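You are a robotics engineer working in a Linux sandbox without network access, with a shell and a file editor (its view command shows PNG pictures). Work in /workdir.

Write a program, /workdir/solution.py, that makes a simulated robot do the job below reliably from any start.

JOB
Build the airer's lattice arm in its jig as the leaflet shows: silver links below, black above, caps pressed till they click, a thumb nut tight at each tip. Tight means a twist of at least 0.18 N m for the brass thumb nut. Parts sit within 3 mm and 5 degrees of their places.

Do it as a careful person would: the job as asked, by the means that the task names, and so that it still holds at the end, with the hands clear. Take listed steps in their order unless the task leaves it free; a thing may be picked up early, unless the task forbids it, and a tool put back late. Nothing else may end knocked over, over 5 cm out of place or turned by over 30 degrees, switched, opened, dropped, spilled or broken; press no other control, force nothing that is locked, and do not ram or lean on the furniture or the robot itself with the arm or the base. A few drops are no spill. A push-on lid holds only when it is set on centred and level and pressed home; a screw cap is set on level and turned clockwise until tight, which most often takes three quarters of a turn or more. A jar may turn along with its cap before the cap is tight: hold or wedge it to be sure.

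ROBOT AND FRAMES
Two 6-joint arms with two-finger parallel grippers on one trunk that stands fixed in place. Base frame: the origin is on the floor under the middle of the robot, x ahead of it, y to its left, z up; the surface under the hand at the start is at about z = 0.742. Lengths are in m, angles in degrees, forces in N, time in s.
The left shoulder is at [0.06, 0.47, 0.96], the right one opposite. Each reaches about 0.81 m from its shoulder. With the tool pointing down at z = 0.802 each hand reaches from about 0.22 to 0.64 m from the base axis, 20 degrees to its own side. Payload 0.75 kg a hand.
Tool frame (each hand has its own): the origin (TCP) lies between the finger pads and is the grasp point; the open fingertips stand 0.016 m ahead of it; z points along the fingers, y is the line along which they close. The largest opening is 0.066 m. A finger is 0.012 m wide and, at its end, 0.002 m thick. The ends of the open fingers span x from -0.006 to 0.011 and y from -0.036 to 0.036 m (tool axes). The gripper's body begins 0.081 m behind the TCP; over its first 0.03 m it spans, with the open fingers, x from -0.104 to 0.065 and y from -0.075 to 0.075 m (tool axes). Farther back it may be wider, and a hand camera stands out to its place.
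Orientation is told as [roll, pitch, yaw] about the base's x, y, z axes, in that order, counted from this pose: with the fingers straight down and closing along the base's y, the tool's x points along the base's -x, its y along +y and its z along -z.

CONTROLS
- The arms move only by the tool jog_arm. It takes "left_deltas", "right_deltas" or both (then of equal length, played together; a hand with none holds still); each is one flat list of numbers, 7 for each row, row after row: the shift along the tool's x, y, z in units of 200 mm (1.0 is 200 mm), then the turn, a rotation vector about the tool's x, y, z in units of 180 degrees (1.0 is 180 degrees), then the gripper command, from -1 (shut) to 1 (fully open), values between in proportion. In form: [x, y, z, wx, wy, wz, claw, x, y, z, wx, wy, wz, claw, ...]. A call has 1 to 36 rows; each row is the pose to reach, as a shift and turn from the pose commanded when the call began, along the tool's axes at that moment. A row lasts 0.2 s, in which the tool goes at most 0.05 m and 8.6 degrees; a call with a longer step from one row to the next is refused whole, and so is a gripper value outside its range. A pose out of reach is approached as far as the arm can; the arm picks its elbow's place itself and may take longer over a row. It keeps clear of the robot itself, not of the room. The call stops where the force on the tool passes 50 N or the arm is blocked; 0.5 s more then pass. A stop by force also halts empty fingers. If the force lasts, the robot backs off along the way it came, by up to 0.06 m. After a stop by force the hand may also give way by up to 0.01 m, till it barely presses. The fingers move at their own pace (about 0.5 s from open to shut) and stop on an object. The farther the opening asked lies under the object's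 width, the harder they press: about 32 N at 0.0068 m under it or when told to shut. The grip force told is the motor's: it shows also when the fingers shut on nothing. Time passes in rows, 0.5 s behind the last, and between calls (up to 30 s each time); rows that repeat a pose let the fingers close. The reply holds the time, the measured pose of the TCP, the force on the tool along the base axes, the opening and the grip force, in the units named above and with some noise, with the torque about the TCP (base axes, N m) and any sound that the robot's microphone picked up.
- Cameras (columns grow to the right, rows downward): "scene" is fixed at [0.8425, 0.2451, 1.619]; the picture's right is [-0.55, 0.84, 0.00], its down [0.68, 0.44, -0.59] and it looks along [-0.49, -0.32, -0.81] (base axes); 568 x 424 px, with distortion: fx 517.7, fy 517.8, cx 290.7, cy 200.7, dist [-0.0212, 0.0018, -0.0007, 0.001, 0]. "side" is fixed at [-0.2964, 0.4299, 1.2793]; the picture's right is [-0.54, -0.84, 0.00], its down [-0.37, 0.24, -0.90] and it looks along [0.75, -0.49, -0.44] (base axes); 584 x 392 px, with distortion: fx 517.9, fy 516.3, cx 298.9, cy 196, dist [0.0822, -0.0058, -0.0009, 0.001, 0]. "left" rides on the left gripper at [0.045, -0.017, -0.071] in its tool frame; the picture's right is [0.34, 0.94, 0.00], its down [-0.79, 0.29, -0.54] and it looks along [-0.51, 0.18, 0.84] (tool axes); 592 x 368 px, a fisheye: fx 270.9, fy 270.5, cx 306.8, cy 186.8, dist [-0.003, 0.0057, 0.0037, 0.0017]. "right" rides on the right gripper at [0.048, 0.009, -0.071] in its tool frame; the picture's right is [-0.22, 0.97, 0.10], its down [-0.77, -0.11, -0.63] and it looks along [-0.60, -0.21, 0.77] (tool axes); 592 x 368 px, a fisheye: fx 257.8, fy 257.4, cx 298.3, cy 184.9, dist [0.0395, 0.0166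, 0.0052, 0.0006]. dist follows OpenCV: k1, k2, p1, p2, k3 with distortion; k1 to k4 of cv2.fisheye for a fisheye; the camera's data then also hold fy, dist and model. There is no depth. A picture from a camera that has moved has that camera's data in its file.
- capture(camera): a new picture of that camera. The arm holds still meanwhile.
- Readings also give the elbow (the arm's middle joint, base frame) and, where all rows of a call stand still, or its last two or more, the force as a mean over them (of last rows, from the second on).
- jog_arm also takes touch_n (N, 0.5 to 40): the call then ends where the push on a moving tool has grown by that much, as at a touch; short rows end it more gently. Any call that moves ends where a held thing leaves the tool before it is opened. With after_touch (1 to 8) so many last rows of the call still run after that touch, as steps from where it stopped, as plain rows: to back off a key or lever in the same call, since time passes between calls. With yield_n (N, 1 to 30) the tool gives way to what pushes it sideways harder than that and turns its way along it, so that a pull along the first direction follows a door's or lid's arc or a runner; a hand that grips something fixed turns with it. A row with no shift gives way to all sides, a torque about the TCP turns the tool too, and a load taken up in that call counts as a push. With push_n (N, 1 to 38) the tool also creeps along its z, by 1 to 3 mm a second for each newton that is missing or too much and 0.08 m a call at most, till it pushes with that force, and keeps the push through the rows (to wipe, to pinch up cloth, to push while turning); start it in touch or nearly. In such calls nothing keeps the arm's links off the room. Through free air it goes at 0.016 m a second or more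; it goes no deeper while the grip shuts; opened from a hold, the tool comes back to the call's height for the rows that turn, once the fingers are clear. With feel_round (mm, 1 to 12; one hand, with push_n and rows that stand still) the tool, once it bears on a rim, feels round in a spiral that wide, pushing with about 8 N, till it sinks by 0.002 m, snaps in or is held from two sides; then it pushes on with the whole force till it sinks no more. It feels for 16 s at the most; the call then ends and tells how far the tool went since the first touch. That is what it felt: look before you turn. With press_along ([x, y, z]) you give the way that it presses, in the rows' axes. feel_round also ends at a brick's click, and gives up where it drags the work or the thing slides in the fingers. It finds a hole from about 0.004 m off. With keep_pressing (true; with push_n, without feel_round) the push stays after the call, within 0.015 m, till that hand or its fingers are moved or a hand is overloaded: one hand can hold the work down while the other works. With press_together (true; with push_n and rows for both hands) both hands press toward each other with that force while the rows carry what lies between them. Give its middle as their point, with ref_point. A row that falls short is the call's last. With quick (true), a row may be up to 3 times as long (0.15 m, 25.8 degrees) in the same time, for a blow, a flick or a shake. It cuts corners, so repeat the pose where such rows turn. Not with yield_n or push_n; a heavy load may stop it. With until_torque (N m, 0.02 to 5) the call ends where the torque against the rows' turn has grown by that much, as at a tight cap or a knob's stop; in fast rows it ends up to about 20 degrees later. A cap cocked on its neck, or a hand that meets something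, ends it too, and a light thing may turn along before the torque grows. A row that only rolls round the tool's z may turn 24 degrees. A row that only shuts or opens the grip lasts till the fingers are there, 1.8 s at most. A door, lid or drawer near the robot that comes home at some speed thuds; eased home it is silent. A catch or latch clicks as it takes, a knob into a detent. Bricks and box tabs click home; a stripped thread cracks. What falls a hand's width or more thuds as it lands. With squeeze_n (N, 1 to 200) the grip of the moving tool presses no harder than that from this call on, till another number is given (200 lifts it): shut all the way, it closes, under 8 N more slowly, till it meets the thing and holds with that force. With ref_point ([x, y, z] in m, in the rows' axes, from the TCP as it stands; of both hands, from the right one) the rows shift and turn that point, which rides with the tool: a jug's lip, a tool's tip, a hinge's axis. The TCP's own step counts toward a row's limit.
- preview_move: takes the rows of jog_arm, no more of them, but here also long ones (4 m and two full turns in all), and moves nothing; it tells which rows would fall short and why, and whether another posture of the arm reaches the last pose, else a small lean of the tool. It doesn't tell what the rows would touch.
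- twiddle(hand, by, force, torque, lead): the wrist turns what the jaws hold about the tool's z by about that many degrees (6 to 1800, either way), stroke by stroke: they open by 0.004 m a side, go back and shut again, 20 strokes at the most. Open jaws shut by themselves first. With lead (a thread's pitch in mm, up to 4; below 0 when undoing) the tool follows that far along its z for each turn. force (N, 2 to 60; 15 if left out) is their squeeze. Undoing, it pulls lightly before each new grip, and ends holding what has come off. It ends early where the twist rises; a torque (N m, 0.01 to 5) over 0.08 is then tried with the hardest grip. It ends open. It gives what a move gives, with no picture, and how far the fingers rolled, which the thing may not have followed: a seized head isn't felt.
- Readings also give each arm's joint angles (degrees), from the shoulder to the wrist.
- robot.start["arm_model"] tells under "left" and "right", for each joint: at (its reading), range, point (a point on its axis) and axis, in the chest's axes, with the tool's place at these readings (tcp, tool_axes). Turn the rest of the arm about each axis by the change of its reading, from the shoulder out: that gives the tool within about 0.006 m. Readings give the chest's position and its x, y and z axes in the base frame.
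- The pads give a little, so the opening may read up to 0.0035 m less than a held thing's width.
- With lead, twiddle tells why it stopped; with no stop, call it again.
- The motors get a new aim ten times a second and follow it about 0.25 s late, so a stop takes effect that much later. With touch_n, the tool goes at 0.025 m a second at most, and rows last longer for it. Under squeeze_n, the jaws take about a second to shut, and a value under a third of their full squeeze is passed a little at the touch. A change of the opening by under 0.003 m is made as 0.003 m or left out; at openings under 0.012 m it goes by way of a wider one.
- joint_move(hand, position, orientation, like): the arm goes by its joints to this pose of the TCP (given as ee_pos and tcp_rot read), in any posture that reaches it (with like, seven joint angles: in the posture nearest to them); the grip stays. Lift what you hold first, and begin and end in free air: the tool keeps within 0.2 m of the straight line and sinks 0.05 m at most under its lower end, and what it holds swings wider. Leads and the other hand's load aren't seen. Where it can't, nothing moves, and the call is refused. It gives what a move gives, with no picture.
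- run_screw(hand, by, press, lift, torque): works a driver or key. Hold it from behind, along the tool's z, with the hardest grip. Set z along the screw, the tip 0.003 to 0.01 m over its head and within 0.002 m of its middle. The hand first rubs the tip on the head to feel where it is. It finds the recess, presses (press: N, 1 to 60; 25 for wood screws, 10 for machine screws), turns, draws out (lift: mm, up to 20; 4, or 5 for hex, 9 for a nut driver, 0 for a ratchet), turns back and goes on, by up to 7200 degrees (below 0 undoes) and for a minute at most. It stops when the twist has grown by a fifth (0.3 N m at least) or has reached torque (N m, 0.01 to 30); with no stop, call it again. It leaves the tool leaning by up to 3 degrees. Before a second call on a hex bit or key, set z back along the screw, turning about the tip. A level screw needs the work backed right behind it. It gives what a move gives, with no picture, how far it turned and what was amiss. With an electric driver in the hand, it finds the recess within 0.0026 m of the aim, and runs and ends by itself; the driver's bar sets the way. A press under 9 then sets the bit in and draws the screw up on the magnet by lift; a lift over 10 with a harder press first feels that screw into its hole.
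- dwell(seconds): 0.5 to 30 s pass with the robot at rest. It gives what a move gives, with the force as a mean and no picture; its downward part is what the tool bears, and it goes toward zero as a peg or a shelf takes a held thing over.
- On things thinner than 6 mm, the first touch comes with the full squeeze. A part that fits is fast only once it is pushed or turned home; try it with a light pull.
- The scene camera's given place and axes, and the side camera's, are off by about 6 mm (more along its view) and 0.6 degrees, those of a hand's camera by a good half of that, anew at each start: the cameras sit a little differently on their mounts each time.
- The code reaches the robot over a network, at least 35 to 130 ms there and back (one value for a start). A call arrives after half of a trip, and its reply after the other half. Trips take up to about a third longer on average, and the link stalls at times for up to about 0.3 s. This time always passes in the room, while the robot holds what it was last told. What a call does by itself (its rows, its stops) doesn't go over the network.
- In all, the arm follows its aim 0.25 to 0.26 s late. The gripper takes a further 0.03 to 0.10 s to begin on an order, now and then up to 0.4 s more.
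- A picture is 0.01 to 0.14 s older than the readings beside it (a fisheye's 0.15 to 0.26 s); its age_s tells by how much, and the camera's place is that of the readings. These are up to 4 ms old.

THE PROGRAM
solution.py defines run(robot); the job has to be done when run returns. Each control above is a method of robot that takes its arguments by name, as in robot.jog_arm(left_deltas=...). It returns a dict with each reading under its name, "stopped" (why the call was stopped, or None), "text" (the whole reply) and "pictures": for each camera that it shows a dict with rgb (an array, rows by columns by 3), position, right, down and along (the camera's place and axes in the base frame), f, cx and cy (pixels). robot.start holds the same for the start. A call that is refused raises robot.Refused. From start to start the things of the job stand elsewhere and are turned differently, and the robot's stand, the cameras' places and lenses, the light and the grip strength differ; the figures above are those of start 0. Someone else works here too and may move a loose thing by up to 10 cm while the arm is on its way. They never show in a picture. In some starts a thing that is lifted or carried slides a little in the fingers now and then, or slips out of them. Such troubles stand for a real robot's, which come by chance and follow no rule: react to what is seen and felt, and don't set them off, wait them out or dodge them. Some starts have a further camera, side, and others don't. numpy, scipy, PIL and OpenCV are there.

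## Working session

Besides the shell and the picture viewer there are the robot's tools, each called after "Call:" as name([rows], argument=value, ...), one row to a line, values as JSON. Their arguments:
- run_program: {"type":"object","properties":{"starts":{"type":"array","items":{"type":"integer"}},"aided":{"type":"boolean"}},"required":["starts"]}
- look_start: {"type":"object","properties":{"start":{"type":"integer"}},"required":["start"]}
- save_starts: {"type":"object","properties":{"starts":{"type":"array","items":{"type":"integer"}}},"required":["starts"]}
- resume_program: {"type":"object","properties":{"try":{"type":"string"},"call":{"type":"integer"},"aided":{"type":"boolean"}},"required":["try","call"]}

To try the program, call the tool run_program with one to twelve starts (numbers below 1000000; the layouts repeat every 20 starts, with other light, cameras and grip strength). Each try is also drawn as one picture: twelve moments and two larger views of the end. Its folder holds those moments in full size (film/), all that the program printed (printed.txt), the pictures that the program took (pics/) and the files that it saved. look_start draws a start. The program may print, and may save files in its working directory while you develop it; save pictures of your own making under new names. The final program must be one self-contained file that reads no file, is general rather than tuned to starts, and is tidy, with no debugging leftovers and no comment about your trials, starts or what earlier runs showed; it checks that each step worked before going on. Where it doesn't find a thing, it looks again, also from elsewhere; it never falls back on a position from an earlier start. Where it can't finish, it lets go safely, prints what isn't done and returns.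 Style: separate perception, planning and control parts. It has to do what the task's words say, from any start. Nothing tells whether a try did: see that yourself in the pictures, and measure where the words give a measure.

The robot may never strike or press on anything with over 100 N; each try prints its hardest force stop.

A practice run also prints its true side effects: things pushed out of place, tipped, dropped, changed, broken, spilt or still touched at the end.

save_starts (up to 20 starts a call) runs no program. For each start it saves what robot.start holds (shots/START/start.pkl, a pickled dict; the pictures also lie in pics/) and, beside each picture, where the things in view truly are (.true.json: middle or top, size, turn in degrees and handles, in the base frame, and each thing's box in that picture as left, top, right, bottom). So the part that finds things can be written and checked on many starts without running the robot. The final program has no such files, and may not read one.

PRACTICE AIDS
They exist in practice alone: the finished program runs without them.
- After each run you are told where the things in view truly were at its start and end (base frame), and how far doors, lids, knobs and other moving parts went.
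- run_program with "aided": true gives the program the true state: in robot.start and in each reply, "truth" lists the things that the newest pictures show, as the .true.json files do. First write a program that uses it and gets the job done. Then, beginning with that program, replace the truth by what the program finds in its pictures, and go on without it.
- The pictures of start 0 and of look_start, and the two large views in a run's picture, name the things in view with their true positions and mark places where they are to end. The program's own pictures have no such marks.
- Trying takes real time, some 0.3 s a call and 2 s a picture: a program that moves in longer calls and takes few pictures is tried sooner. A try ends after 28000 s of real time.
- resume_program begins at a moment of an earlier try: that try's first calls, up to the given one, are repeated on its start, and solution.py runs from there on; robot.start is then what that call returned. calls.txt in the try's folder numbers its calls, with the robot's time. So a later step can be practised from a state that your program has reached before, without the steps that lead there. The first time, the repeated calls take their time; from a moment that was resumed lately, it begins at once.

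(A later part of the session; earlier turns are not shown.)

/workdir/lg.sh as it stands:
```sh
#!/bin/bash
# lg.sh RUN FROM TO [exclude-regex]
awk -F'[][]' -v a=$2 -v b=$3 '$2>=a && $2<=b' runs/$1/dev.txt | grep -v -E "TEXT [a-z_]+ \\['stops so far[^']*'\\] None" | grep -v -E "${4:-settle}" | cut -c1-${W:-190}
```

Call:
run_program(starts=[11,12,13,14,15,17,18,19,40,41,42,43], aided=false)

```text
start 11: the program ran to its end; ended at 1695 s after 1196 calls; force stops 0; side effects: none; picture: runs/023_start11/film.png
truly, at the start (base frame, m): long silver link middle [0.452, 0.222, 0.777], turned 87.0 degrees; long silver link middle [0.405, 0.217, 0.777], turned 89.0 degrees; short silver link middle [0.373, 0.227, 0.778], turned 88.0 degrees; short silver link middle [0.34, 0.223, 0.778], turned 84.0 degrees; long black link middle [0.448, -0.387, 0.772], turned 75.0 degrees; long black link middle [0.408, -0.383, 0.772], turned -108.0 degrees; short black link middle [0.361, -0.382, 0.772], turned -88.0 degrees; short black link middle [0.308, -0.378, 0.772], turned 98.0 degrees; red pivot cap middle [0.279, -0.009, 0.763], turned 169.0 degrees; red pivot cap middle [0.301, -0.024, 0.763], turned -132.0 degrees; red pivot cap middle [0.266, -0.108, 0.751], turned -1.0 degrees; red pivot cap middle [0.259, -0.143, 0.751], turned 83.0 degrees; red pivot cap middle [0.337, -0.001, 0.763], turned 67.0 degrees; red pivot cap middle [0.342, -0.034, 0.763], turned 8.0 degrees; brass thumb nut middle [0.271, 0.128, 0.756], turned 148.0 degrees; red pivot cap middle [0.345, -0.078, 0.763], turned 65.0 degrees
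truly, at the end (base frame, m): long silver link middle [0.435, -0.135, 0.782], turned 128.0 degrees; long silver link middle [0.438, -0.026, 0.782], turned 128.0 degrees; short silver link middle [0.409, -0.215, 0.783], turned 128.0 degrees; short silver link middle [0.463, 0.055, 0.783], turned -53.0 degrees; long black link middle [0.438, -0.026, 0.782], turned 48.0 degrees; long black link middle [0.435, -0.134, 0.782], turned -132.0 degrees; short black link middle [0.418, 0.056, 0.782], turned -132.0 degrees; short black link middle [0.455, -0.216, 0.782], turned 48.0 degrees; red pivot cap middle [0.394, 0.03, 0.79], turned 108.0 degrees; red pivot cap middle [0.438, -0.026, 0.79], turned -143.0 degrees; red pivot cap middle [0.388, -0.187, 0.79], turned 43.0 degrees; red pivot cap middle [0.435, -0.135, 0.79], turned 131.0 degrees; red pivot cap middle [0.485, 0.027, 0.79], turned 51.0 degrees; red pivot cap middle [0.482, -0.081, 0.79], turned -15.0 degrees; brass thumb nut middle [0.442, 0.083, 0.79], turned -47.0 degrees; red pivot cap middle [0.391, -0.079, 0.79], turned 56.0 degrees
The lattice arm is built: 8 links seated, 8 caps clicked, 2 thumb nuts tight.

start 12: the program ran to its end; ended at 2351 s after 1510 calls; force stops 6, the hardest at 61 N; side effects: none; picture: runs/023_start12/film.png
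truly, at the start (base frame, m): long silver link middle [0.453, 0.332, 0.774], turned 97.0 degrees; long silver link middle [0.395, 0.327, 0.774], turned -89.0 degrees; short silver link middle [0.348, 0.322, 0.776], turned -65.0 degrees; short silver link middle [0.3, 0.317, 0.776], turned 96.0 degrees; long black link middle [0.503, -0.288, 0.769], turned -93.0 degrees; long black link middle [0.455, -0.294, 0.769], turned 100.0 degrees; short black link middle [0.414, -0.296, 0.769], turned 84.0 degrees; short black link middle [0.366, -0.299, 0.769], turned -81.0 degrees; red pivot cap middle [0.267, 0.066, 0.75], turned 94.0 degrees; red pivot cap middle [0.305, 0.068, 0.76], turned 90.0 degrees; red pivot cap middle [0.274, -0.055, 0.749], turned 74.0 degrees; red pivot cap middle [0.348, -0.114, 0.76], turned 135.0 degrees; red pivot cap middle [0.335, 0.118, 0.76], turned -163.0 degrees; red pivot cap middle [0.329, 0.045, 0.76], turned 28.0 degrees; brass thumb nut middle [0.323, 0.18, 0.76], turned -173.0 degrees; red pivot cap middle [0.34, -0.001, 0.76], turned 118.0 degrees
truly, at the end (base frame, m): long silver link middle [0.47, -0.055, 0.782], turned 134.0 degrees; long silver link middle [0.462, 0.069, 0.782], turned -46.0 degrees; short silver link middle [0.45, -0.15, 0.784], turned 134.0 degrees; short silver link middle [0.482, 0.164, 0.784], turned -46.0 degrees; long black link middle [0.461, 0.069, 0.783], turned -127.0 degrees; long black link middle [0.47, -0.055, 0.783], turned 54.0 degrees; short black link middle [0.429, 0.16, 0.783], turned 55.0 degrees; short black link middle [0.502, -0.146, 0.783], turned -126.0 degrees; red pivot cap middle [0.405, 0.127, 0.792], turned -114.0 degrees; red pivot cap middle [0.462, 0.069, 0.792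], turned 18.0 degrees; red pivot cap middle [0.47, -0.055, 0.792], turned 69.0 degrees; red pivot cap middle [0.422, -0.121, 0.792], turned 134.0 degrees; red pivot cap middle [0.51, 0.135, 0.792], turned -68.0 degrees; red pivot cap middle [0.518, 0.01, 0.792], turned 43.0 degrees; brass thumb nut middle [0.428, 0.184, 0.768], turned -155.0 degrees; red pivot cap middle [0.413, 0.003, 0.792], turned 94.0 degrees
303 the right hand was stopped: stopped in row 1 (right hand): the held thing left the tool; the commanded pose is now the measured one
867 the left hand was stopped: stopped in row 8 (left hand): the held thing left the tool; the commanded pose is now the measured one
905 the fingers did not get round the thumb nut
906 the left hand was stopped: stopped in row 1 (left hand): the force on the tool passed its limit at 61 N (the readings are from after the stop); the commanded pose is now the measured one
1144 the fingers did not get round the thumb nut
1145 the left hand was stopped: stopped in row 2 (left hand): the force on the tool passed its limit at 52 N (the readings are from after the stop); the commanded pose is now the measured one
1181 the left hand was stopped: stopped in row 7 (left hand): the force on the tool passed its limit at 55 N (the readings are from after the stop); the commanded pose is now the measured one
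1198 the left hand was stopped: stopped in row 6 (left hand): the force on the tool passed its limit at 50 N (the readings are from after the stop); the commanded pose is now the measured one
1226 the left hand was stopped: stopped in row 8 (left hand): the force on the tool passed its limit at 50 N (the readings are from after the stop); the commanded pose is now the measured one
1265 the fingers did not get round the thumb nut
1306 the fingers did not get round the thumb nut
1329 the left hand was stopped: stopped in row 1 (left hand): the force on the tool passed its limit at 50 N (the readings are from after the stop); the commanded pose is now the measured one
1372 the fingers did not get round the thumb nut
1416 the fingers did not get round the thumb nut
1455 the fingers did not get round the thumb nut
1506 the fingers did not get round the thumb nut
Stopped: the fingers did not get round the thumb nut.
Not fitted: 1 x thumb nut.

start 13: the program ran to its end; ended at 1759 s after 1177 calls; force stops 0; side effects: none; picture: runs/023_start13/film.png
truly, at the start (base frame, m): long silver link middle [0.534, 0.262, 0.773], turned 91.0 degrees; long silver link middle [0.454, 0.276, 0.773], turned -100.0 degrees; short silver link middle [0.421, 0.268, 0.774], turned 80.0 degrees; short silver link middle [0.371, 0.279, 0.774], turned 85.0 degrees; long black link middle [0.464, -0.324, 0.768], turned 75.0 degrees; long black link middle [0.416, -0.324, 0.768], turned 70.0 degrees; short black link middle [0.369, -0.316, 0.768], turned 71.0 degrees; short black link middle [0.321, -0.313, 0.768], turned 72.0 degrees; red pivot cap middle [0.333, 0.091, 0.758], turned -153.0 degrees; red pivot cap middle [0.312, -0.003, 0.758], turned -14.0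 degrees; red pivot cap middle [0.314, -0.103, 0.758], turned -122.0 degrees; red pivot cap middle [0.272, -0.173, 0.747], turned -97.0 degrees; red pivot cap middle [0.379, 0.125, 0.758], turned 47.0 degrees; red pivot cap middle [0.366, -0.001, 0.758], turned -78.0 degrees; brass thumb nut middle [0.382, 0.164, 0.758], turned 148.0 degrees; red pivot cap middle [0.373, -0.047, 0.758], turned -68.0 degrees
truly, at the end (base frame, m): long silver link middle [0.463, -0.087, 0.779], turned 125.0 degrees; long silver link middle [0.474, 0.029, 0.779], turned -55.0 degrees; short silver link middle [0.506, 0.114, 0.78], turned -56.0 degrees; short silver link middle [0.431, -0.172, 0.78], turned 124.0 degrees; long black link middle [0.464, -0.087, 0.779], turned 45.0 degrees; long black link middle [0.474, 0.029, 0.779], turned 45.0 degrees; short black link middle [0.457, 0.119, 0.779], turned 44.0 degrees; short black link middle [0.48, -0.177, 0.779], turned 45.0 degrees; red pivot cap middle [0.43, 0.092, 0.788], turned -48.0 degrees; red pivot cap middle [0.517, -0.033, 0.788], turned -28.0 degrees; red pivot cap middle [0.507, -0.15, 0.788], turned -133.0 degrees; red pivot cap middle [0.463, -0.087, 0.788], turned -24.0 degrees; red pivot cap middle [0.527, 0.082, 0.788], turned 63.0 degrees; red pivot cap middle [0.474, 0.029, 0.788], turned -62.0 degrees; brass thumb nut middle [0.484, 0.145, 0.787], turned -130.0 degrees; red pivot cap middle [0.42, -0.025, 0.788], turned -67.0 degrees
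713 the cap does not lie as it was seen
The lattice arm is built: 8 links seated, 8 caps clicked, 2 thumb nuts tight.

start 14: the program ran to its end; ended at 1867 s after 1324 calls; force stops 0; side effects: none; picture: runs/023_start14/film.png
truly, at the start (base frame, m): long silver link middle [0.517, 0.318, 0.777], turned 92.0 degrees; long silver link middle [0.469, 0.326, 0.777], turned 87.0 degrees; short silver link middle [0.422, 0.329, 0.778], turned 66.0 degrees; short silver link middle [0.376, 0.332, 0.778], turned 87.0 degrees; long black link middle [0.481, -0.298, 0.772], turned -91.0 degrees; long black link middle [0.436, -0.301, 0.772], turned -77.0 degrees; short black link middle [0.388, -0.3, 0.772], turned 78.0 degrees; short black link middle [0.337, -0.29, 0.772], turned -92.0 degrees; red pivot cap middle [0.323, 0.11, 0.763], turned -50.0 degrees; red pivot cap middle [0.308, 0.076, 0.751], turned 53.0 degrees; red pivot cap middle [0.291, 0.027, 0.751], turned 46.0 degrees; red pivot cap middle [0.291, -0.077, 0.751], turned 68.0 degrees; red pivot cap middle [0.388, 0.139, 0.763], turned 2.0 degrees; red pivot cap middle [0.384, 0.043, 0.763], turned -132.0 degrees; brass thumb nut middle [0.352, 0.167, 0.762], turned 22.0 degrees; red pivot cap middle [0.366, -0.019, 0.763], turned -111.0 degrees
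truly, at the end (base frame, m): long silver link middle [0.473, -0.042, 0.782], turned 127.0 degrees; long silver link middle [0.48, 0.069, 0.782], turned -53.0 degrees; short silver link middle [0.508, 0.15, 0.784], turned -54.0 degrees; short silver link middle [0.446, -0.123, 0.784], turned 126.0 degrees; long black link middle [0.48, 0.069, 0.783], turned -133.0 degrees; long black link middle [0.474, -0.042, 0.783], turned -133.0 degrees; short black link middle [0.492, -0.126, 0.783], turned -134.0 degrees; short black link middle [0.462, 0.153, 0.783], turned 47.0 degrees; red pivot cap middle [0.437, 0.127, 0.791], turned 38.0 degrees; red pivot cap middle [0.48, 0.069, 0.791], turned 10.0 degrees; red pivot cap middle [0.43, 0.016, 0.791], turned 28.0 degrees; red pivot cap middle [0.516, -0.1, 0.791], turned 81.0 degrees; red pivot cap middle [0.529, 0.121, 0.791], turned 14.0 degrees; red pivot cap middle [0.524, 0.011, 0.791], turned -148.0 degrees; brass thumb nut middle [0.487, 0.179, 0.79], turned 153.0 degrees; red pivot cap middle [0.473, -0.042, 0.791], turned -128.0 degrees
95 the left hand was stopped: stopped in row 5 (left hand): the held thing left the tool; the commanded pose is now the measured one
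244 the short silver link did not go down in its place
The lattice arm is built: 8 links seated, 8 caps clicked, 2 thumb nuts tight.

start 15: the program ran to its end; ended at 1916 s after 1321 calls; force stops 0; side effects: none; picture: runs/023_start15/film.png
truly, at the start (base frame, m): long silver link middle [0.49, 0.295, 0.764], turned 83.0 degrees; long silver link middle [0.451, 0.284, 0.764], turned 82.0 degrees; short silver link middle [0.4, 0.296, 0.765], turned 77.0 degrees; short silver link middle [0.334, 0.3, 0.765], turned 72.0 degrees; long black link middle [0.484, -0.307, 0.758], turned -81.0 degrees; long black link middle [0.438, -0.308, 0.758], turned 92.0 degrees; short black link middle [0.39, -0.313, 0.758], turned -75.0 degrees; short black link middle [0.343, -0.313, 0.758], turned -59.0 degrees; red pivot cap middle [0.287, 0.126, 0.738], turned -127.0 degrees; red pivot cap middle [0.292, 0.011, 0.738], turned 139.0 degrees; red pivot cap middle [0.323, -0.062, 0.75], turned 117.0 degrees; red pivot cap middle [0.27, -0.166, 0.738], turned -69.0 degrees; red pivot cap middle [0.341, 0.101, 0.75], turned -136.0 degrees; red pivot cap middle [0.358, -0.001, 0.75], turned -61.0 degrees; brass thumb nut middle [0.333, 0.214, 0.749], turned 70.0 degrees; red pivot cap middle [0.359, -0.06, 0.75], turned 84.0 degrees
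truly, at the end (base frame, m): long silver link middle [0.462, -0.074, 0.772], turned 129.0 degrees; long silver link middle [0.464, 0.051, 0.772], turned 129.0 degrees; short silver link middle [0.435, -0.168, 0.773], turned 129.0 degrees; short silver link middle [0.491, 0.143, 0.773], turned -51.0 degrees; long black link middle [0.464, 0.05, 0.772], turned -131.0 degrees; long black link middle [0.463, -0.074, 0.772], turned 50.0 degrees; short black link middle [0.439, 0.145, 0.772], turned -131.0 degrees; short black link middle [0.487, -0.168, 0.772], turned 50.0 degrees; red pivot cap middle [0.517, 0.111, 0.782], turned 169.0 degrees; red pivot cap middle [0.515, -0.012, 0.782], turned -176.0 degrees; red pivot cap middle [0.514, -0.137, 0.782], turned 110.0 degrees; red pivot cap middle [0.464, 0.051, 0.782], turned 69.0 degrees; red pivot cap middle [0.412, 0.114, 0.782], turned -46.0 degrees; red pivot cap middle [0.411, -0.011, 0.782], turned -58.0 degrees; brass thumb nut middle [0.466, 0.175, 0.781], turned 154.0 degrees; red pivot cap middle [0.462, -0.074, 0.782], turned 71.0 degrees
111 the short silver link does not lie as it was seen
980 the thumb nut does not lie as it was seen
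The lattice arm is built: 8 links seated, 8 caps clicked, 2 thumb nuts tight.

start 17: the program ran to its end; ended at 1747 s after 1183 calls; force stops 0; side effects: none; picture: runs/023_start17/film.png
truly, at the start (base frame, m): long silver link middle [0.444, 0.355, 0.764], turned 91.0 degrees; long silver link middle [0.4, 0.342, 0.764], turned 94.0 degrees; short silver link middle [0.359, 0.332, 0.765], turned 110.0 degrees; short silver link middle [0.313, 0.337, 0.765], turned 93.0 degrees; long black link middle [0.49, -0.27, 0.758], turned 99.0 degrees; long black link middle [0.439, -0.275, 0.758], turned 108.0 degrees; short black link middle [0.391, -0.268, 0.758], turned 112.0 degrees; short black link middle [0.341, -0.278, 0.758], turned 96.0 degrees; red pivot cap middle [0.287, 0.098, 0.749], turned -105.0 degrees; red pivot cap middle [0.3, 0.045, 0.749], turned 57.0 degrees; red pivot cap middle [0.306, -0.053, 0.749], turned 175.0 degrees; red pivot cap middle [0.278, -0.135, 0.738], turned -66.0 degrees; red pivot cap middle [0.344, 0.098, 0.749], turned 159.0 degrees; red pivot cap middle [0.346, 0.064, 0.749], turned 125.0 degrees; brass thumb nut middle [0.339, 0.222, 0.749], turned 59.0 degrees; red pivot cap middle [0.323, 0.018, 0.749], turned -128.0 degrees
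truly, at the end (base frame, m): long silver link middle [0.449, 0.098, 0.771], turned 132.0 degrees; long silver link middle [0.453, -0.026, 0.771], turned 132.0 degrees; short silver link middle [0.431, -0.12, 0.773], turned 132.0 degrees; short silver link middle [0.47, 0.192, 0.773], turned -48.0 degrees; long black link middle [0.448, 0.098, 0.772], turned 52.0 degrees; long black link middle [0.454, -0.026, 0.772], turned 52.0 degrees; short black link middle [0.418, 0.19, 0.772], turned 53.0 degrees; short black link middle [0.483, -0.118, 0.772], turned -126.0 degrees; red pivot cap middle [0.497, 0.162, 0.781], turned -3.0 degrees; red pivot cap middle [0.503, 0.038, 0.781], turned 31.0 degrees; red pivot cap middle [0.453, -0.026, 0.781], turned 157.0 degrees; red pivot cap middle [0.404, -0.09, 0.781], turned -26.0 degrees; red pivot cap middle [0.394, 0.158, 0.781], turned 83.0 degrees; red pivot cap middle [0.449, 0.098, 0.781], turned 51.0 degrees; brass thumb nut middle [0.444, 0.222, 0.78], turned 95.0 degrees; red pivot cap middle [0.399, 0.034, 0.781], turned 172.0 degrees
469 the cap does not lie as it was seen
The lattice arm is built: 8 links seated, 8 caps clicked, 2 thumb nuts tight.

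start 18: the program ran to its end; ended at 1634 s after 1185 calls; force stops 0; side effects: none; picture: runs/023_start18/film.png
truly, at the start (base frame, m): long silver link middle [0.513, 0.214, 0.78], turned 99.0 degrees; long silver link middle [0.474, 0.236, 0.78], turned 90.0 degrees; short silver link middle [0.432, 0.225, 0.781], turned 87.0 degrees; short silver link middle [0.378, 0.229, 0.781], turned 63.0 degrees; long black link middle [0.505, -0.368, 0.775], turned -101.0 degrees; long black link middle [0.452, -0.366, 0.775], turned -99.0 degrees; short black link middle [0.404, -0.364, 0.775], turned 93.0 degrees; short black link middle [0.364, -0.363, 0.775], turned -74.0 degrees; red pivot cap middle [0.337, 0.062, 0.766], turned 35.0 degrees; red pivot cap middle [0.339, -0.034, 0.766], turned -56.0 degrees; red pivot cap middle [0.309, -0.1, 0.755], turned 133.0 degrees; red pivot cap middle [0.302, -0.216, 0.755], turned -33.0 degrees; red pivot cap middle [0.356, -0.007, 0.766], turned -128.0 degrees; red pivot cap middle [0.378, -0.037, 0.766], turned 123.0 degrees; brass thumb nut middle [0.371, 0.095, 0.766], turned 165.0 degrees; red pivot cap middle [0.379, -0.097, 0.766], turned -4.0 degrees
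truly, at the end (base frame, m): long silver link middle [0.491, -0.016, 0.786], turned 128.0 degrees; long silver link middle [0.488, -0.127, 0.786], turned 129.0 degrees; short silver link middle [0.463, -0.208, 0.787], turned 128.0 degrees; short silver link middle [0.517, 0.065, 0.787], turned -52.0 degrees; long black link middle [0.488, -0.126, 0.786], turned -131.0 degrees; long black link middle [0.491, -0.016, 0.786], turned -132.0 degrees; short black link middle [0.471, 0.067, 0.786], turned 48.0 degrees; short black link middle [0.509, -0.209, 0.786], turned -132.0 degrees; red pivot cap middle [0.539, 0.037, 0.795], turned 50.0 degrees; red pivot cap middle [0.491, -0.016, 0.795], turned -72.0 degrees; red pivot cap middle [0.488, -0.127, 0.795], turned 158.0 degrees; red pivot cap middle [0.441, -0.18, 0.795], turned -36.0 degrees; red pivot cap middle [0.447, 0.04, 0.795], turned -66.0 degrees; red pivot cap middle [0.536, -0.073, 0.795], turned 86.0 degrees; brass thumb nut middle [0.495, 0.094, 0.794], turned 108.0 degrees; red pivot cap middle [0.444, -0.07, 0.795], turned -20.0 degrees
586 the cap does not lie as it was seen
The lattice arm is built: 8 links seated, 8 caps clicked, 2 thumb nuts tight.

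start 19: the program ran to its end; ended at 1633 s after 1115 calls; force stops 0; side effects: none; picture: runs/023_start19/film.png
truly, at the start (base frame, m): long silver link middle [0.495, 0.249, 0.769], turned 72.0 degrees; long silver link middle [0.434, 0.252, 0.769], turned 89.0 degrees; short silver link middle [0.396, 0.253, 0.771], turned -82.0 degrees; short silver link middle [0.338, 0.254, 0.771], turned 89.0 degrees; long black link middle [0.463, -0.379, 0.764], turned 94.0 degrees; long black link middle [0.419, -0.38, 0.764], turned 83.0 degrees; short black link middle [0.373, -0.382, 0.764], turned -102.0 degrees; short black link middle [0.325, -0.377, 0.764], turned -106.0 degrees; red pivot cap middle [0.305, 0.092, 0.755], turned -24.0 degrees; red pivot cap middle [0.266, -0.074, 0.743], turned 70.0 degrees; red pivot cap middle [0.304, -0.099, 0.755], turned 168.0 degrees; red pivot cap middle [0.268, -0.159, 0.743], turned 94.0 degrees; red pivot cap middle [0.36, 0.104, 0.755], turned 6.0 degrees; red pivot cap middle [0.329, -0.003, 0.755], turned -1.0 degrees; brass thumb nut middle [0.317, 0.125, 0.755], turned 37.0 degrees; red pivot cap middle [0.34, -0.113, 0.755], turned -118.0 degrees
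truly, at the end (base frame, m): long silver link middle [0.451, -0.125, 0.777], turned -52.0 degrees; long silver link middle [0.454, -0.003, 0.777], turned 129.0 degrees; short silver link middle [0.422, -0.216, 0.778], turned 128.0 degrees; short silver link middle [0.481, 0.088, 0.778], turned -52.0 degrees; long black link middle [0.45, -0.125, 0.777], turned 48.0 degrees; long black link middle [0.453, -0.003, 0.777], turned 49.0 degrees; short black link middle [0.431, 0.089, 0.777], turned 48.0 degrees; short black link middle [0.473, -0.217, 0.777], turned -132.0 degrees; red pivot cap middle [0.404, 0.059, 0.786], turned -102.0 degrees; red pivot cap middle [0.503, -0.065, 0.786], turned 94.0 degrees; red pivot cap middle [0.401, -0.062, 0.786], turned 167.0 degrees; red pivot cap middle [0.398, -0.184, 0.786], turned 120.0 degrees; red pivot cap middle [0.506, 0.057, 0.786], turned 3.0 degrees; red pivot cap middle [0.454, -0.003, 0.786], turned -18.0 degrees; brass thumb nut middle [0.457, 0.12, 0.785], turned 112.0 degrees; red pivot cap middle [0.451, -0.125, 0.786], turned -134.0 degrees
The lattice arm is built: 8 links seated, 8 caps clicked, 2 thumb nuts tight.

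start 40: the program ran to its end; ended at 2330 s after 1824 calls; force stops 1, the hardest at 54 N; side effects: none; picture: runs/023_start40/film.png
truly, at the start (base frame, m): long silver link middle [0.459, 0.272, 0.773], turned 99.0 degrees; long silver link middle [0.427, 0.278, 0.773], turned 100.0 degrees; short silver link middle [0.371, 0.269, 0.775], turned 57.0 degrees; short silver link middle [0.318, 0.275, 0.775], turned -93.0 degrees; long black link middle [0.49, -0.329, 0.769], turned 99.0 degrees; long black link middle [0.442, -0.324, 0.769], turned 92.0 degrees; short black link middle [0.396, -0.327, 0.769], turned -69.0 degrees; short black link middle [0.346, -0.328, 0.769], turned -104.0 degrees; red pivot cap middle [0.305, 0.079, 0.759], turned -165.0 degrees; red pivot cap middle [0.272, -0.043, 0.748], turned 62.0 degrees; red pivot cap middle [0.309, -0.051, 0.759], turned -50.0 degrees; red pivot cap middle [0.323, -0.123, 0.759], turned -29.0 degrees; red pivot cap middle [0.342, 0.038, 0.759], turned 68.0 degrees; red pivot cap middle [0.366, 0.013, 0.759], turned 56.0 degrees; brass thumb nut middle [0.29, 0.167, 0.759], turned 177.0 degrees; red pivot cap middle [0.344, -0.063, 0.759], turned -175.0 degrees
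truly, at the end (base frame, m): long silver link middle [0.461, -0.085, 0.78], turned 132.0 degrees; long silver link middle [0.457, 0.029, 0.78], turned 132.0 degrees; short silver link middle [0.478, 0.116, 0.781], turned -48.0 degrees; short silver link middle [0.44, -0.171, 0.781], turned 132.0 degrees; long black link middle [0.461, -0.085, 0.78], turned 52.0 degrees; long black link middle [0.457, 0.029, 0.78], turned 52.0 degrees; short black link middle [0.43, 0.113, 0.78], turned -128.0 degrees; short black link middle [0.488, -0.169, 0.78], turned -128.0 degrees; red pivot cap middle [0.503, 0.089, 0.79], turned -138.0 degrees; red pivot cap middle [0.272, -0.043, 0.748], turned 62.0 degrees; red pivot cap middle [0.31, -0.052, 0.759], turned -50.0 degrees; red pivot cap middle [0.324, -0.123, 0.759], turned -29.0 degrees; red pivot cap middle [0.346, 0.047, 0.759], turned 37.0 degrees; red pivot cap middle [0.367, 0.012, 0.759], turned 56.0 degrees; brass thumb nut middle [0.291, 0.166, 0.759], turned 177.0 degrees; red pivot cap middle [0.345, -0.064, 0.759], turned -175.0 degrees
453 a cap sits in its place but is not fast
483 a cap sits in its place but is not fast
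613 the cap did not go down in its place
743 the cap did not go down in its place
857 the cap did not go down in its place
976 the cap did not go down in its place
1156 the cap did not go down in its place
1242 the cap did not go down in its place
1353 the cap did not go down in its place
1510 the cap did not go down in its place
1629 the cap did not go down in its place
1811 the cap did not go down in its place
Stopped: the cap did not go down in its place.
Not fitted: 8 x cap, 2 x thumb nut.

start 41: the program ran to its end; ended at 2685 s after 2238 calls; force stops 0; side effects: none; picture: runs/023_start41/film.png
truly, at the start (base frame, m): long silver link middle [0.532, 0.322, 0.78], turned 112.0 degrees; long silver link middle [0.472, 0.326, 0.78], turned 109.0 degrees; short silver link middle [0.403, 0.317, 0.781], turned -90.0 degrees; short silver link middle [0.372, 0.309, 0.781], turned 94.0 degrees; long black link middle [0.554, -0.282, 0.775], turned -99.0 degrees; long black link middle [0.511, -0.289, 0.775], turned -103.0 degrees; short black link middle [0.462, -0.286, 0.775], turned -91.0 degrees; short black link middle [0.415, -0.288, 0.775], turned 119.0 degrees; red pivot cap middle [0.326, 0.091, 0.754], turned 100.0 degrees; red pivot cap middle [0.374, 0.059, 0.765], turned 123.0 degrees; red pivot cap middle [0.368, -0.048, 0.765], turned -152.0 degrees; red pivot cap middle [0.361, -0.086, 0.765], turned -93.0 degrees; red pivot cap middle [0.409, 0.129, 0.765], turned -113.0 degrees; red pivot cap middle [0.377, 0.023, 0.765], turned -8.0 degrees; brass thumb nut middle [0.357, 0.227, 0.765], turned 35.0 degrees; red pivot cap middle [0.414, -0.022, 0.765], turned 94.0 degrees
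truly, at the end (base frame, m): long silver link middle [0.523, -0.044, 0.786], turned 134.0 degrees; long silver link middle [0.516, 0.071, 0.786], turned 134.0 degrees; short silver link middle [0.504, -0.133, 0.787], turned 134.0 degrees; short silver link middle [0.535, 0.16, 0.787], turned -46.0 degrees; long black link middle [0.516, 0.071, 0.786], turned -127.0 degrees; long black link middle [0.523, -0.044, 0.786], turned -126.0 degrees; short black link middle [0.486, 0.157, 0.786], turned -127.0 degrees; short black link middle [0.553, -0.129, 0.786], turned 54.0 degrees; red pivot cap middle [0.464, 0.126, 0.796], turned -6.0 degrees; red pivot cap middle [0.413, 0.132, 0.765], turned 112.0 degrees; red pivot cap middle [0.369, -0.048, 0.765], turned -152.0 degrees; red pivot cap middle [0.361, -0.086, 0.765], turned -93.0 degrees; red pivot cap middle [0.561, 0.133, 0.795], turned -98.0 degrees; red pivot cap middle [0.378, 0.023, 0.765], turned -8.0 degrees; brass thumb nut middle [0.357, 0.227, 0.765], turned 35.0 degrees; red pivot cap middle [0.414, -0.022, 0.765], turned 94.0 degrees
595 a cap sits in its place but is not fast
623 a cap sits in its place but is not fast
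772 the cap did not go down in its place
906 the cap did not go down in its place
1064 the cap did not go down in its place
1220 the cap did not go down in its place
1416 the cap did not go down in its place
1587 the cap did not go down in its place
1750 the cap did not go down in its place
1900 the cap did not go down in its place
2061 the cap did not go down in its place
2225 the cap did not go down in its place
Stopped: the cap did not go down in its place.
Not fitted: 7 x cap, 2 x thumb nut.

start 42: the program ran to its end; ended at 1815 s after 1257 calls; force stops 0; side effects: none; picture: runs/023_start42/film.png
truly, at the start (base frame, m): long silver link middle [0.468, 0.298, 0.781], turned 96.0 degrees; long silver link middle [0.418, 0.303, 0.781], turned 102.0 degrees; short silver link middle [0.377, 0.279, 0.782], turned -87.0 degrees; short silver link middle [0.328, 0.292, 0.782], turned -81.0 degrees; long black link middle [0.531, -0.292, 0.776], turned 97.0 degrees; long black link middle [0.482, -0.3, 0.776], turned -79.0 degrees; short black link middle [0.442, -0.3, 0.776], turned -73.0 degrees; short black link middle [0.386, -0.313, 0.776], turned -72.0 degrees; red pivot cap middle [0.281, 0.11, 0.754], turned 18.0 degrees; red pivot cap middle [0.327, -0.014, 0.766], turned 125.0 degrees; red pivot cap middle [0.304, -0.075, 0.754], turned -56.0 degrees; red pivot cap middle [0.312, -0.146, 0.754], turned -21.0 degrees; red pivot cap middle [0.331, 0.072, 0.766], turned 74.0 degrees; red pivot cap middle [0.351, -0.001, 0.766], turned 75.0 degrees; brass thumb nut middle [0.3, 0.191, 0.766], turned -30.0 degrees; red pivot cap middle [0.345, -0.036, 0.766], turned -73.0 degrees
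truly, at the end (base frame, m): long silver link middle [0.486, -0.06, 0.787], turned 136.0 degrees; long silver link middle [0.473, 0.059, 0.787], turned 136.0 degrees; short silver link middle [0.488, 0.15, 0.789], turned -44.0 degrees; short silver link middle [0.472, -0.151, 0.789], turned 136.0 degrees; long black link middle [0.473, 0.059, 0.788], turned 56.0 degrees; long black link middle [0.486, -0.06, 0.788], turned -124.0 degrees; short black link middle [0.439, 0.146, 0.788], turned -124.0 degrees; short black link middle [0.521, -0.146, 0.788], turned -124.0 degrees; red pivot cap middle [0.516, 0.123, 0.797], turned -32.0 degrees; red pivot cap middle [0.529, 0.005, 0.797], turned 67.0 degrees; red pivot cap middle [0.486, -0.06, 0.797], turned -36.0 degrees; red pivot cap middle [0.444, -0.124, 0.797], turned 19.0 degrees; red pivot cap middle [0.417, 0.113, 0.797], turned -4.0 degrees; red pivot cap middle [0.473, 0.059, 0.797], turned 136.0 degrees; brass thumb nut middle [0.46, 0.177, 0.796], turned -53.0 degrees; red pivot cap middle [0.43, -0.006, 0.797], turned -78.0 degrees
The lattice arm is built: 8 links seated, 8 caps clicked, 2 thumb nuts tight.

start 43: the program ran to its end; ended at 1546 s after 1138 calls; force stops 0; side effects: none; picture: runs/023_start43/film.png
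truly, at the start (base frame, m): long silver link middle [0.525, 0.284, 0.769], turned 94.0 degrees; long silver link middle [0.479, 0.279, 0.769], turned 81.0 degrees; short silver link middle [0.433, 0.291, 0.77], turned 74.0 degrees; short silver link middle [0.366, 0.298, 0.77], turned -96.0 degrees; long black link middle [0.456, -0.334, 0.764], turned 67.0 degrees; long black link middle [0.403, -0.324, 0.764], turned 86.0 degrees; short black link middle [0.35, -0.321, 0.764], turned -76.0 degrees; short black link middle [0.31, -0.314, 0.764], turned -95.0 degrees; red pivot cap middle [0.32, 0.077, 0.755], turned -86.0 degrees; red pivot cap middle [0.296, 0.017, 0.755], turned -150.0 degrees; red pivot cap middle [0.291, -0.036, 0.755], turned 9.0 degrees; red pivot cap middle [0.261, -0.189, 0.744], turned 98.0 degrees; red pivot cap middle [0.38, 0.086, 0.755], turned 101.0 degrees; red pivot cap middle [0.351, 0.059, 0.755], turned -11.0 degrees; brass thumb nut middle [0.353, 0.128, 0.755], turned -86.0 degrees; red pivot cap middle [0.348, -0.094, 0.755], turned -150.0 degrees
truly, at the end (base frame, m): long silver link middle [0.456, -0.075, 0.774], turned 124.0 degrees; long silver link middle [0.467, 0.035, 0.774], turned 124.0 degrees; short silver link middle [0.499, 0.114, 0.776], turned -57.0 degrees; short silver link middle [0.425, -0.155, 0.776], turned 123.0 degrees; long black link middle [0.467, 0.035, 0.775], turned 44.0 degrees; long black link middle [0.456, -0.075, 0.775], turned 44.0 degrees; short black link middle [0.453, 0.119, 0.775], turned 44.0 degrees; short black link middle [0.471, -0.16, 0.775], turned -136.0 degrees; red pivot cap middle [0.427, 0.094, 0.783], turned -162.0 degrees; red pivot cap middle [0.508, -0.025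, 0.783], turned 176.0 degrees; red pivot cap middle [0.416, -0.016, 0.783], turned 9.0 degrees; red pivot cap middle [0.405, -0.125, 0.783], turned 144.0 degrees; red pivot cap middle [0.519, 0.084, 0.783], turned 111.0 degrees; red pivot cap middle [0.467, 0.035, 0.783], turned -15.0 degrees; brass thumb nut middle [0.479, 0.144, 0.783], turned 21.0 degrees; brass thumb nut middle [0.444, -0.186, 0.782], turned 160.0 degrees
The lattice arm is built: 8 links seated, 8 caps clicked, 2 thumb nuts tight.
```

```bash
cd /workdir && cp src/50_job.py src_v4/ && ./lg.sh 023_start40 395 520 'settle|look' | cut -c1-200
```

```text
[395]   sink [-1.25 -0.48 -1.21] [-0.12 -0.09 -0.19] [ 3.   2.7 10.7]
[395] left 1.2 entry 17.0
[402] SEATED (174, 0.97, array([0.97, 0.38, 0.53]), array([-0.04, -0.13,  0.22])) (175, 0.97, array([1.1 , 0.43, 0.25]), array([-0.  , -0.  ,  0.23]))
[402] SNAP 8
[402] === PLAN cap left 1.3 lean 10 [ 1.23  0.   19.31] True (-147.4 110.5 -6.5 y-60.0 t0.0) (48.6 114.0 21.5 y-75.0 t0.0)
[405] confirm cap 39 1.0 [ 0.4   0.55 -0.2 ] [ 0.04  0.06 -0.  ] [-0. -0. -0.] 0.65
[409] confirm cap 44 0.88 [ 0.07  0.02 -0.21] [ 0.56  0.13 -0.  ] [-0. -0. -0.] 0.51
[412] shut 13.2 14.5 [-0.32  0.04  0.13]
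[414] track 20 0.95 [-1.03  0.05 -0.  ] | slid 21 1.0 [-1.24  0.12  0.89] [-0.   -3.45  0.  ] 
[418] track 20 0.95 [ 0.16 -0.06 -0.01] | slid 19 0.95 [0.03 0.09 0.3 ] [-0.   -2.14  0.  ] 
[432]   sink [ -1.42   0.96 -12.01] [ 0.06  0.32 -0.32] [ 0.9 -0.1  1.9]
[433]   sink [ 0.3  -0.9  -7.82] [-0.53 -0.39 -0.92] [-7.   5.6 -0.2]
[434]   sink [ 0.94 -0.99 -4.8 ] [-0.68 -0.62 -0.95] [-6.7  5.4  1.1]
[435]   sink [ 0.96 -1.16 -1.45] [-0.76 -0.92 -1.65] [-8.2  6.3  2.8]
[436]   sink [ 0.37 -0.18 -1.27] [-0.59 -0.96 -2.38] [-8.   6.9  3.9]
[437]   sink [-0.02  0.28 -1.18] [-0.51 -0.84 -1.96] [-4.3  4.6  6.1]
[438]   sink [-0.49  0.33 -1.23] [-0.53 -0.61 -0.95] [-5.7  5.1  7.7]
[438] left 1.2 entry 10.7
[439]   press 2 [ 0.11 -0.08  0.01] [-2.2  0.8  6.9] [ 0.34 -0.24]
[440]   press 6 [ 0.21 -0.09  0.29] [ 7.6 -5.8 13.8] [ 0.96 -0.5 ]
[441]   press 10 [ 0.38 -0.2   0.31] [-3.3  3.2 12.9] [ 2.09 -1.11]
[442]   press 14 [ 0.46 -0.2   0.49] [-2.3  1.7 16.8] [ 3.49 -1.73]
[443]   press 18 [ 0.44 -0.32  1.37] [-2.3 -0.2 18.7] [ 4.79 -2.69]
[444]   press 22 [ 0.51 -1.02  3.87] [-7.6  3.5 20.7] [ 6.33 -5.74]
[445]   press 26 [-0.01 -0.48  3.97] [-1.5  2.8 26. ] [ 6.3  -7.18]
[446]   press 30 [0.17 0.01 4.11] [-12.   10.9  28.6] [ 6.81 -7.15]
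[447]   press 34 [0.19 0.21 4.26] [-3.3  3.9 32. ] [ 7.38 -6.51]
[448]   press 38 [-0.14  0.35  4.54] [ 1.9 -1.7 44.1] [ 6.96 -5.45]
[449] TEXT jog_arm ['stopped in row 1 (left hand): the force on the tool passed its limit at 54 N (the readings are from after the stop); the commanded pose is now the measured one'] stopped
[453] !!! TROUBLE a cap sits in its place but is not fast
[459] === PLAN cap left 2.9 lean 15 [-0.01  0.   19.73] True (48.8 114.1 19.5 y-103.9 t1.2) (48.6 114.0 21.5 y-90.0 t0.0)
[461] confirm cap 20 0.77 [-1.21 -2.82  0.23] [-0.73 -0.39  0.  ] [ 0. -0. -0.] 0.91
[464] confirm cap 24 0.8 [-0.08  0.01  0.08] [-0.02 -0.06  0.  ] [ 0.  0. -0.] 0.88
[468] shut 12.8 14.5 [-0.64 -0.08 -0.16]
[469]   press 2 [-0.04  0.04  0.38] [ 0.9  0.3 10.1] [-0.13  0.13]
[470]   press 6 [-0.21 -0.05  0.63] [ 8.5 -4.4 12.4] [-0.74 -0.01]
[471]   press 10 [-0.18  0.05  0.62] [ 6.7 -3.5 15.6] [-1.28  0.13]
[472]   press 14 [ 0.08 -0.06  0.77] [-4.7  4.9 16. ] [-1.05 -0.04]
[473]   press 18 [-0.07  0.07  0.97] [ 0.8  1.2 23.5] [-1.25  0.16]
[474]   press 22 [-0.    0.07  1.06] [ 1.8 -0.5 24.7] [-1.26  0.38]
[475]   press 26 [-0.08  0.06  1.15] [ 8.5 -5.4 29.1] [-1.49  0.56]
[476]   press 30 [-0.14  0.03  1.32] [-0.9  1.9 33.6] [-1.9   0.63]
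[477]   press 34 [-0.23  0.13  1.46] [12.3 -6.7 41. ] [-2.59  1.01]
[478]   press 38 [-0.19  0.12  1.6 ] [ 4.8 -2.6 41.8] [-3.17  1.38]
[479]   press 42 [-0.08  0.1   1.57] [ 2.5 -1.4 43.2] [-3.41  1.67]
[483] !!! TROUBLE a cap sits in its place but is not fast
[488] === PLAN cap left 3.6 lean 10 [ 5.66  0.   18.1 ] True (-111.4 68.8 -6.5 y-105.0 t0.0) (48.6 114.0 21.5 y90.0 t0.0)
[490] confirm cap 28 0.8 [-0.25  0.29 -0.08] [-0.36  0.54 -0.  ] [-0. -0. -0.] 0.88
[493] confirm cap 46 0.98 [ 0.24 -0.59 -0.19] [-0.04 -0.07 -0.  ] [-0.  0. -0.] 0.78
[497] shut 13.6 14.5 [-0.21 -0.07  0.54]
[499] track 20 1.0 [ 0.21 -0.08 -0.  ] | slid 21 0.95 [-0.07  0.01  0.49] [-0.   -1.72 -0.  ] 
[504] track 11 0.55 [ 0.15  0.03 -0.  ] | slid 11 0.52 [ 0.77 -0.01 -0.5 ] [-0.    4.43 -0.  ] 
[520]   sink [ -0.1    0.39 -14.31] [-0.28 -0.36  0.83] [-6.3  4.9  6. ]
```

```bash
cd /workdir && ./lg.sh 023_start41 470 660 'settle|look|sink' | cut -c1-200
```

```text
[472] track 65 0.93 [ 0.   -0.01 -0.02] | slid 63 0.91 [-0.05 -0.05  0.3 ] [ 0.   -0.18  0.01] 
[490] left 1.0 entry 17.5
[497] SEATED (152, 0.97, array([0.78, 0.13, 0.72]), array([ 0.07,  0.11, -0.22])) (152, 0.97, array([0.99, 0.16, 0.26]), array([ 0.  , -0.  , -0.09]))
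[497] SNAP 8
[497] === PLAN cap left 2.5 lean 15 [ 0.02  0.   19.73] True (-97.4 118.1 -6.7 y-45.0 t0.0) (49.8 116.4 22.0 y-30.0 t0.0)
[500] confirm cap 42 1.0 [ 0.1   0.61 -0.49] [-0.16  0.22 -0.  ] [-0. -0. -0.] 1.0
[503] confirm cap 47 0.92 [ 0.39 -0.23 -0.24] [ 0.21 -0.07 -0.01] [-0. -0.  0.] 1.0
[512] shut 13.4 14.8 [-0.3   0.67  0.18]
[514] track 22 1.0 [ 0.07 -0.17 -0.  ] | slid 22 1.0 [ 0.16  0.07 -0.27] [ 0.    3.21 -0.  ] 
[518] track 22 1.0 [ 0.02  0.02 -0.  ] | slid 21 1.0 [-0.34  0.07  0.72] [-0.    0.82  0.  ] 
[533] left 1.6 entry 10.9
[534]   press 2 [ 0.38 -0.35 -0.07] [-9.3  5.9  4.8] [ 1.13 -1.05]
[535]   press 6 [ 0.21 -0.24  0.01] [ 1.8 -1.2  7.7] [ 1.76 -1.77]
[536]   press 10 [ 0.14 -0.25  0.1 ] [-1.4  1.8 11.6] [ 2.18 -2.52]
[537]   press 14 [-0.06 -0.15  0.31] [-4.2  3.1 17.2] [ 2.01 -2.97]
[538]   press 18 [-0.1  -0.19  1.92] [ 2.1  0.  21.1] [ 1.72 -3.53]
[539]   press 22 [ 0.08 -0.2   1.8 ] [ 2.3  0.3 21.9] [ 1.97 -4.14]
[540]   press 26 [ 0.11 -0.09  1.89] [ 0.8  1.2 25.5] [ 2.31 -4.42]
[541] TEXT jog_arm ['heard: snap'] None
[541]   press 30 [ 0.18 -0.51  2.64] [-8.   6.3 26.7] [ 2.85 -5.96]
[545] SNAP 9
[545] === PLAN cap left 0.6 lean 0 [ 3.5  0.  18.1] True (-182.0 86.5 -17.6 y-15.0 t0.0) (-48.2 115.8 22.0 y-135.0 t0.0)
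[547] confirm cap 34 0.94 [-0.24 -0.36 -0.13] [-0.18 -0.12 -0.  ] [-0. -0. -0.] 1.0
[550] confirm cap 50 1.0 [ 0.17 -0.63 -0.02] [-0.02 -0.14  0.  ] [ 0. -0.  0.] 1.0
[558] shut 13.4 14.8 [0.1  0.64 0.15]
[560] track 13 0.68 [ 0.1  0.  -0. ] | slid 20 0.95 [-0.43  0.05  1.38] [-0.   -1.57 -0.  ] SLID
[564] track 19 1.0 [-0.01 -0.09 -0.  ] | slid 19 1.0 [ 0.24  0.04 -0.37] [-0.   -1.59 -0.  ] 
[580] left 1.3 entry 10.8
[581]   press 2 [ 0.09 -0.11 -0.03] [-2.8  1.9  8.7] [ 0.27 -0.33]
[582]   press 6 [-0.04 -0.06  0.19] [ 0.5 -2.6 14.5] [ 0.16 -0.5 ]
[583]   press 10 [-0.03 -0.34  0.18] [-2.5  0.7 15.4] [ 0.09 -1.52]
[584]   press 14 [-0.05 -0.28  0.  ] [ 0.7 -0.9 16.4] [-0.06 -2.37]
[585]   press 18 [-0.24 -0.2   0.32] [ 1.3 -0.2 20.8] [-0.79 -2.96]
[586]   press 22 [-0.2  -0.07  0.74] [-1.5  3.  22.4] [-1.38 -3.18]
[587]   press 26 [0.27 0.12 1.04] [-2.1  3.2 24.1] [-0.58 -2.81]
[588]   press 30 [ 0.84 -0.49  3.61] [ 0.7 -1.8 26.4] [ 1.94 -4.28]
[589]   press 34 [ 0.65 -0.23  3.69] [ 0.8  0.7 34.2] [ 3.89 -4.98]
[590]   press 38 [ 0.32 -0.02  3.74] [-5.4  4.9 34.8] [ 4.86 -5.04]
[591]   press 42 [ 0.3  -0.03  3.73] [-5.3  4.2 39.6] [ 5.76 -5.15]
[595] !!! TROUBLE a cap sits in its place but is not fast
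[600] === PLAN cap left 1.0 lean 0 [ 3.5  0.  18.1] True (-47.8 116.0 19.5 y42.5 t0.3) (-48.2 115.8 22.0 y45.0 t0.0)
[602] confirm cap 22 0.81 [0.89 2.6  0.17] [-0.03  0.1   0.  ] [-0.  0.  0.] 1.0
[605] confirm cap 23 0.82 [-0.03  0.11  0.08] [0.06 0.06 0.  ] [0. 0. 0.] 1.0
[608] shut 15.4 14.8 [ 0.65 -0.97  0.79]
[609]   press 2 [-0.03 -0.04 -0.  ] [-0.8  0.5  5.4] [-0.08 -0.13]
[610]   press 6 [-0.09 -0.09  0.13] [-2.7  1.9  8.6] [-0.34 -0.38]
[611]   press 10 [-0.06 -0.07  0.22] [ 1.1  0.8 11.8] [-0.53 -0.6 ]
[612]   press 14 [-0.1  -0.07  0.4 ] [ 2.9 -1.4 17.9] [-0.82 -0.83]
[613]   press 18 [ 0.19 -0.36  1.56] [-1.8 -0.4 16.8] [-0.27 -1.92]
[614]   press 22 [ 0.15 -0.02  3.52] [ 4.  -2.1 22.1] [ 0.18 -1.98]
[615]   press 26 [-0.03  0.    3.77] [ 5.5 -1.4 34.8] [ 0.1  -1.97]
[616]   press 30 [-0.08 -0.02  3.8 ] [ 1.3  1.2 36.4] [-0.15 -2.03]
[617]   press 34 [-0.17  0.    3.77] [ 0.8  0.2 38.1] [-0.67 -2.02]
[618]   press 38 [-0.16  0.02  3.85] [ 4.3 -1.8 42.1] [-1.15 -1.96]
[619]   press 42 [-0.16  0.02  3.76] [-1.1  2.  42.9] [-1.64 -1.9 ]
[623] !!! TROUBLE a cap sits in its place but is not fast
[629] === PLAN cap left 2.5 lean 10 [ 5.64  0.   18.1 ] True (-137.1 51.0 -6.6 y-105.0 t0.0) (-48.2 115.8 22.0 y-120.0 t0.0)
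[631] confirm cap 33 0.94 [-0.06 -0.1  -0.07] [-1.75  1.45 -0.  ] [-0. -0. -0.] 0.99
[634] confirm cap 44 0.94 [ 0.21 -0.19 -0.26] [ 0.05  0.03 -0.  ] [-0. -0. -0.] 1.0
[641] shut 13.9 14.8 [ 0.45 -1.15  0.16]
[643] track 14 0.67 [-0.16 -0.05 -0.  ] | slid 20 0.95 [-0.57  0.01  0.95] [-0.   -3.32 -0.  ] SLID
[647] track 16 0.76 [-0.06 -0.17  0.  ] | slid 16 0.8 [ 0.6   0.05 -0.9 ] [-0.    0.18 -0.  ] 
```

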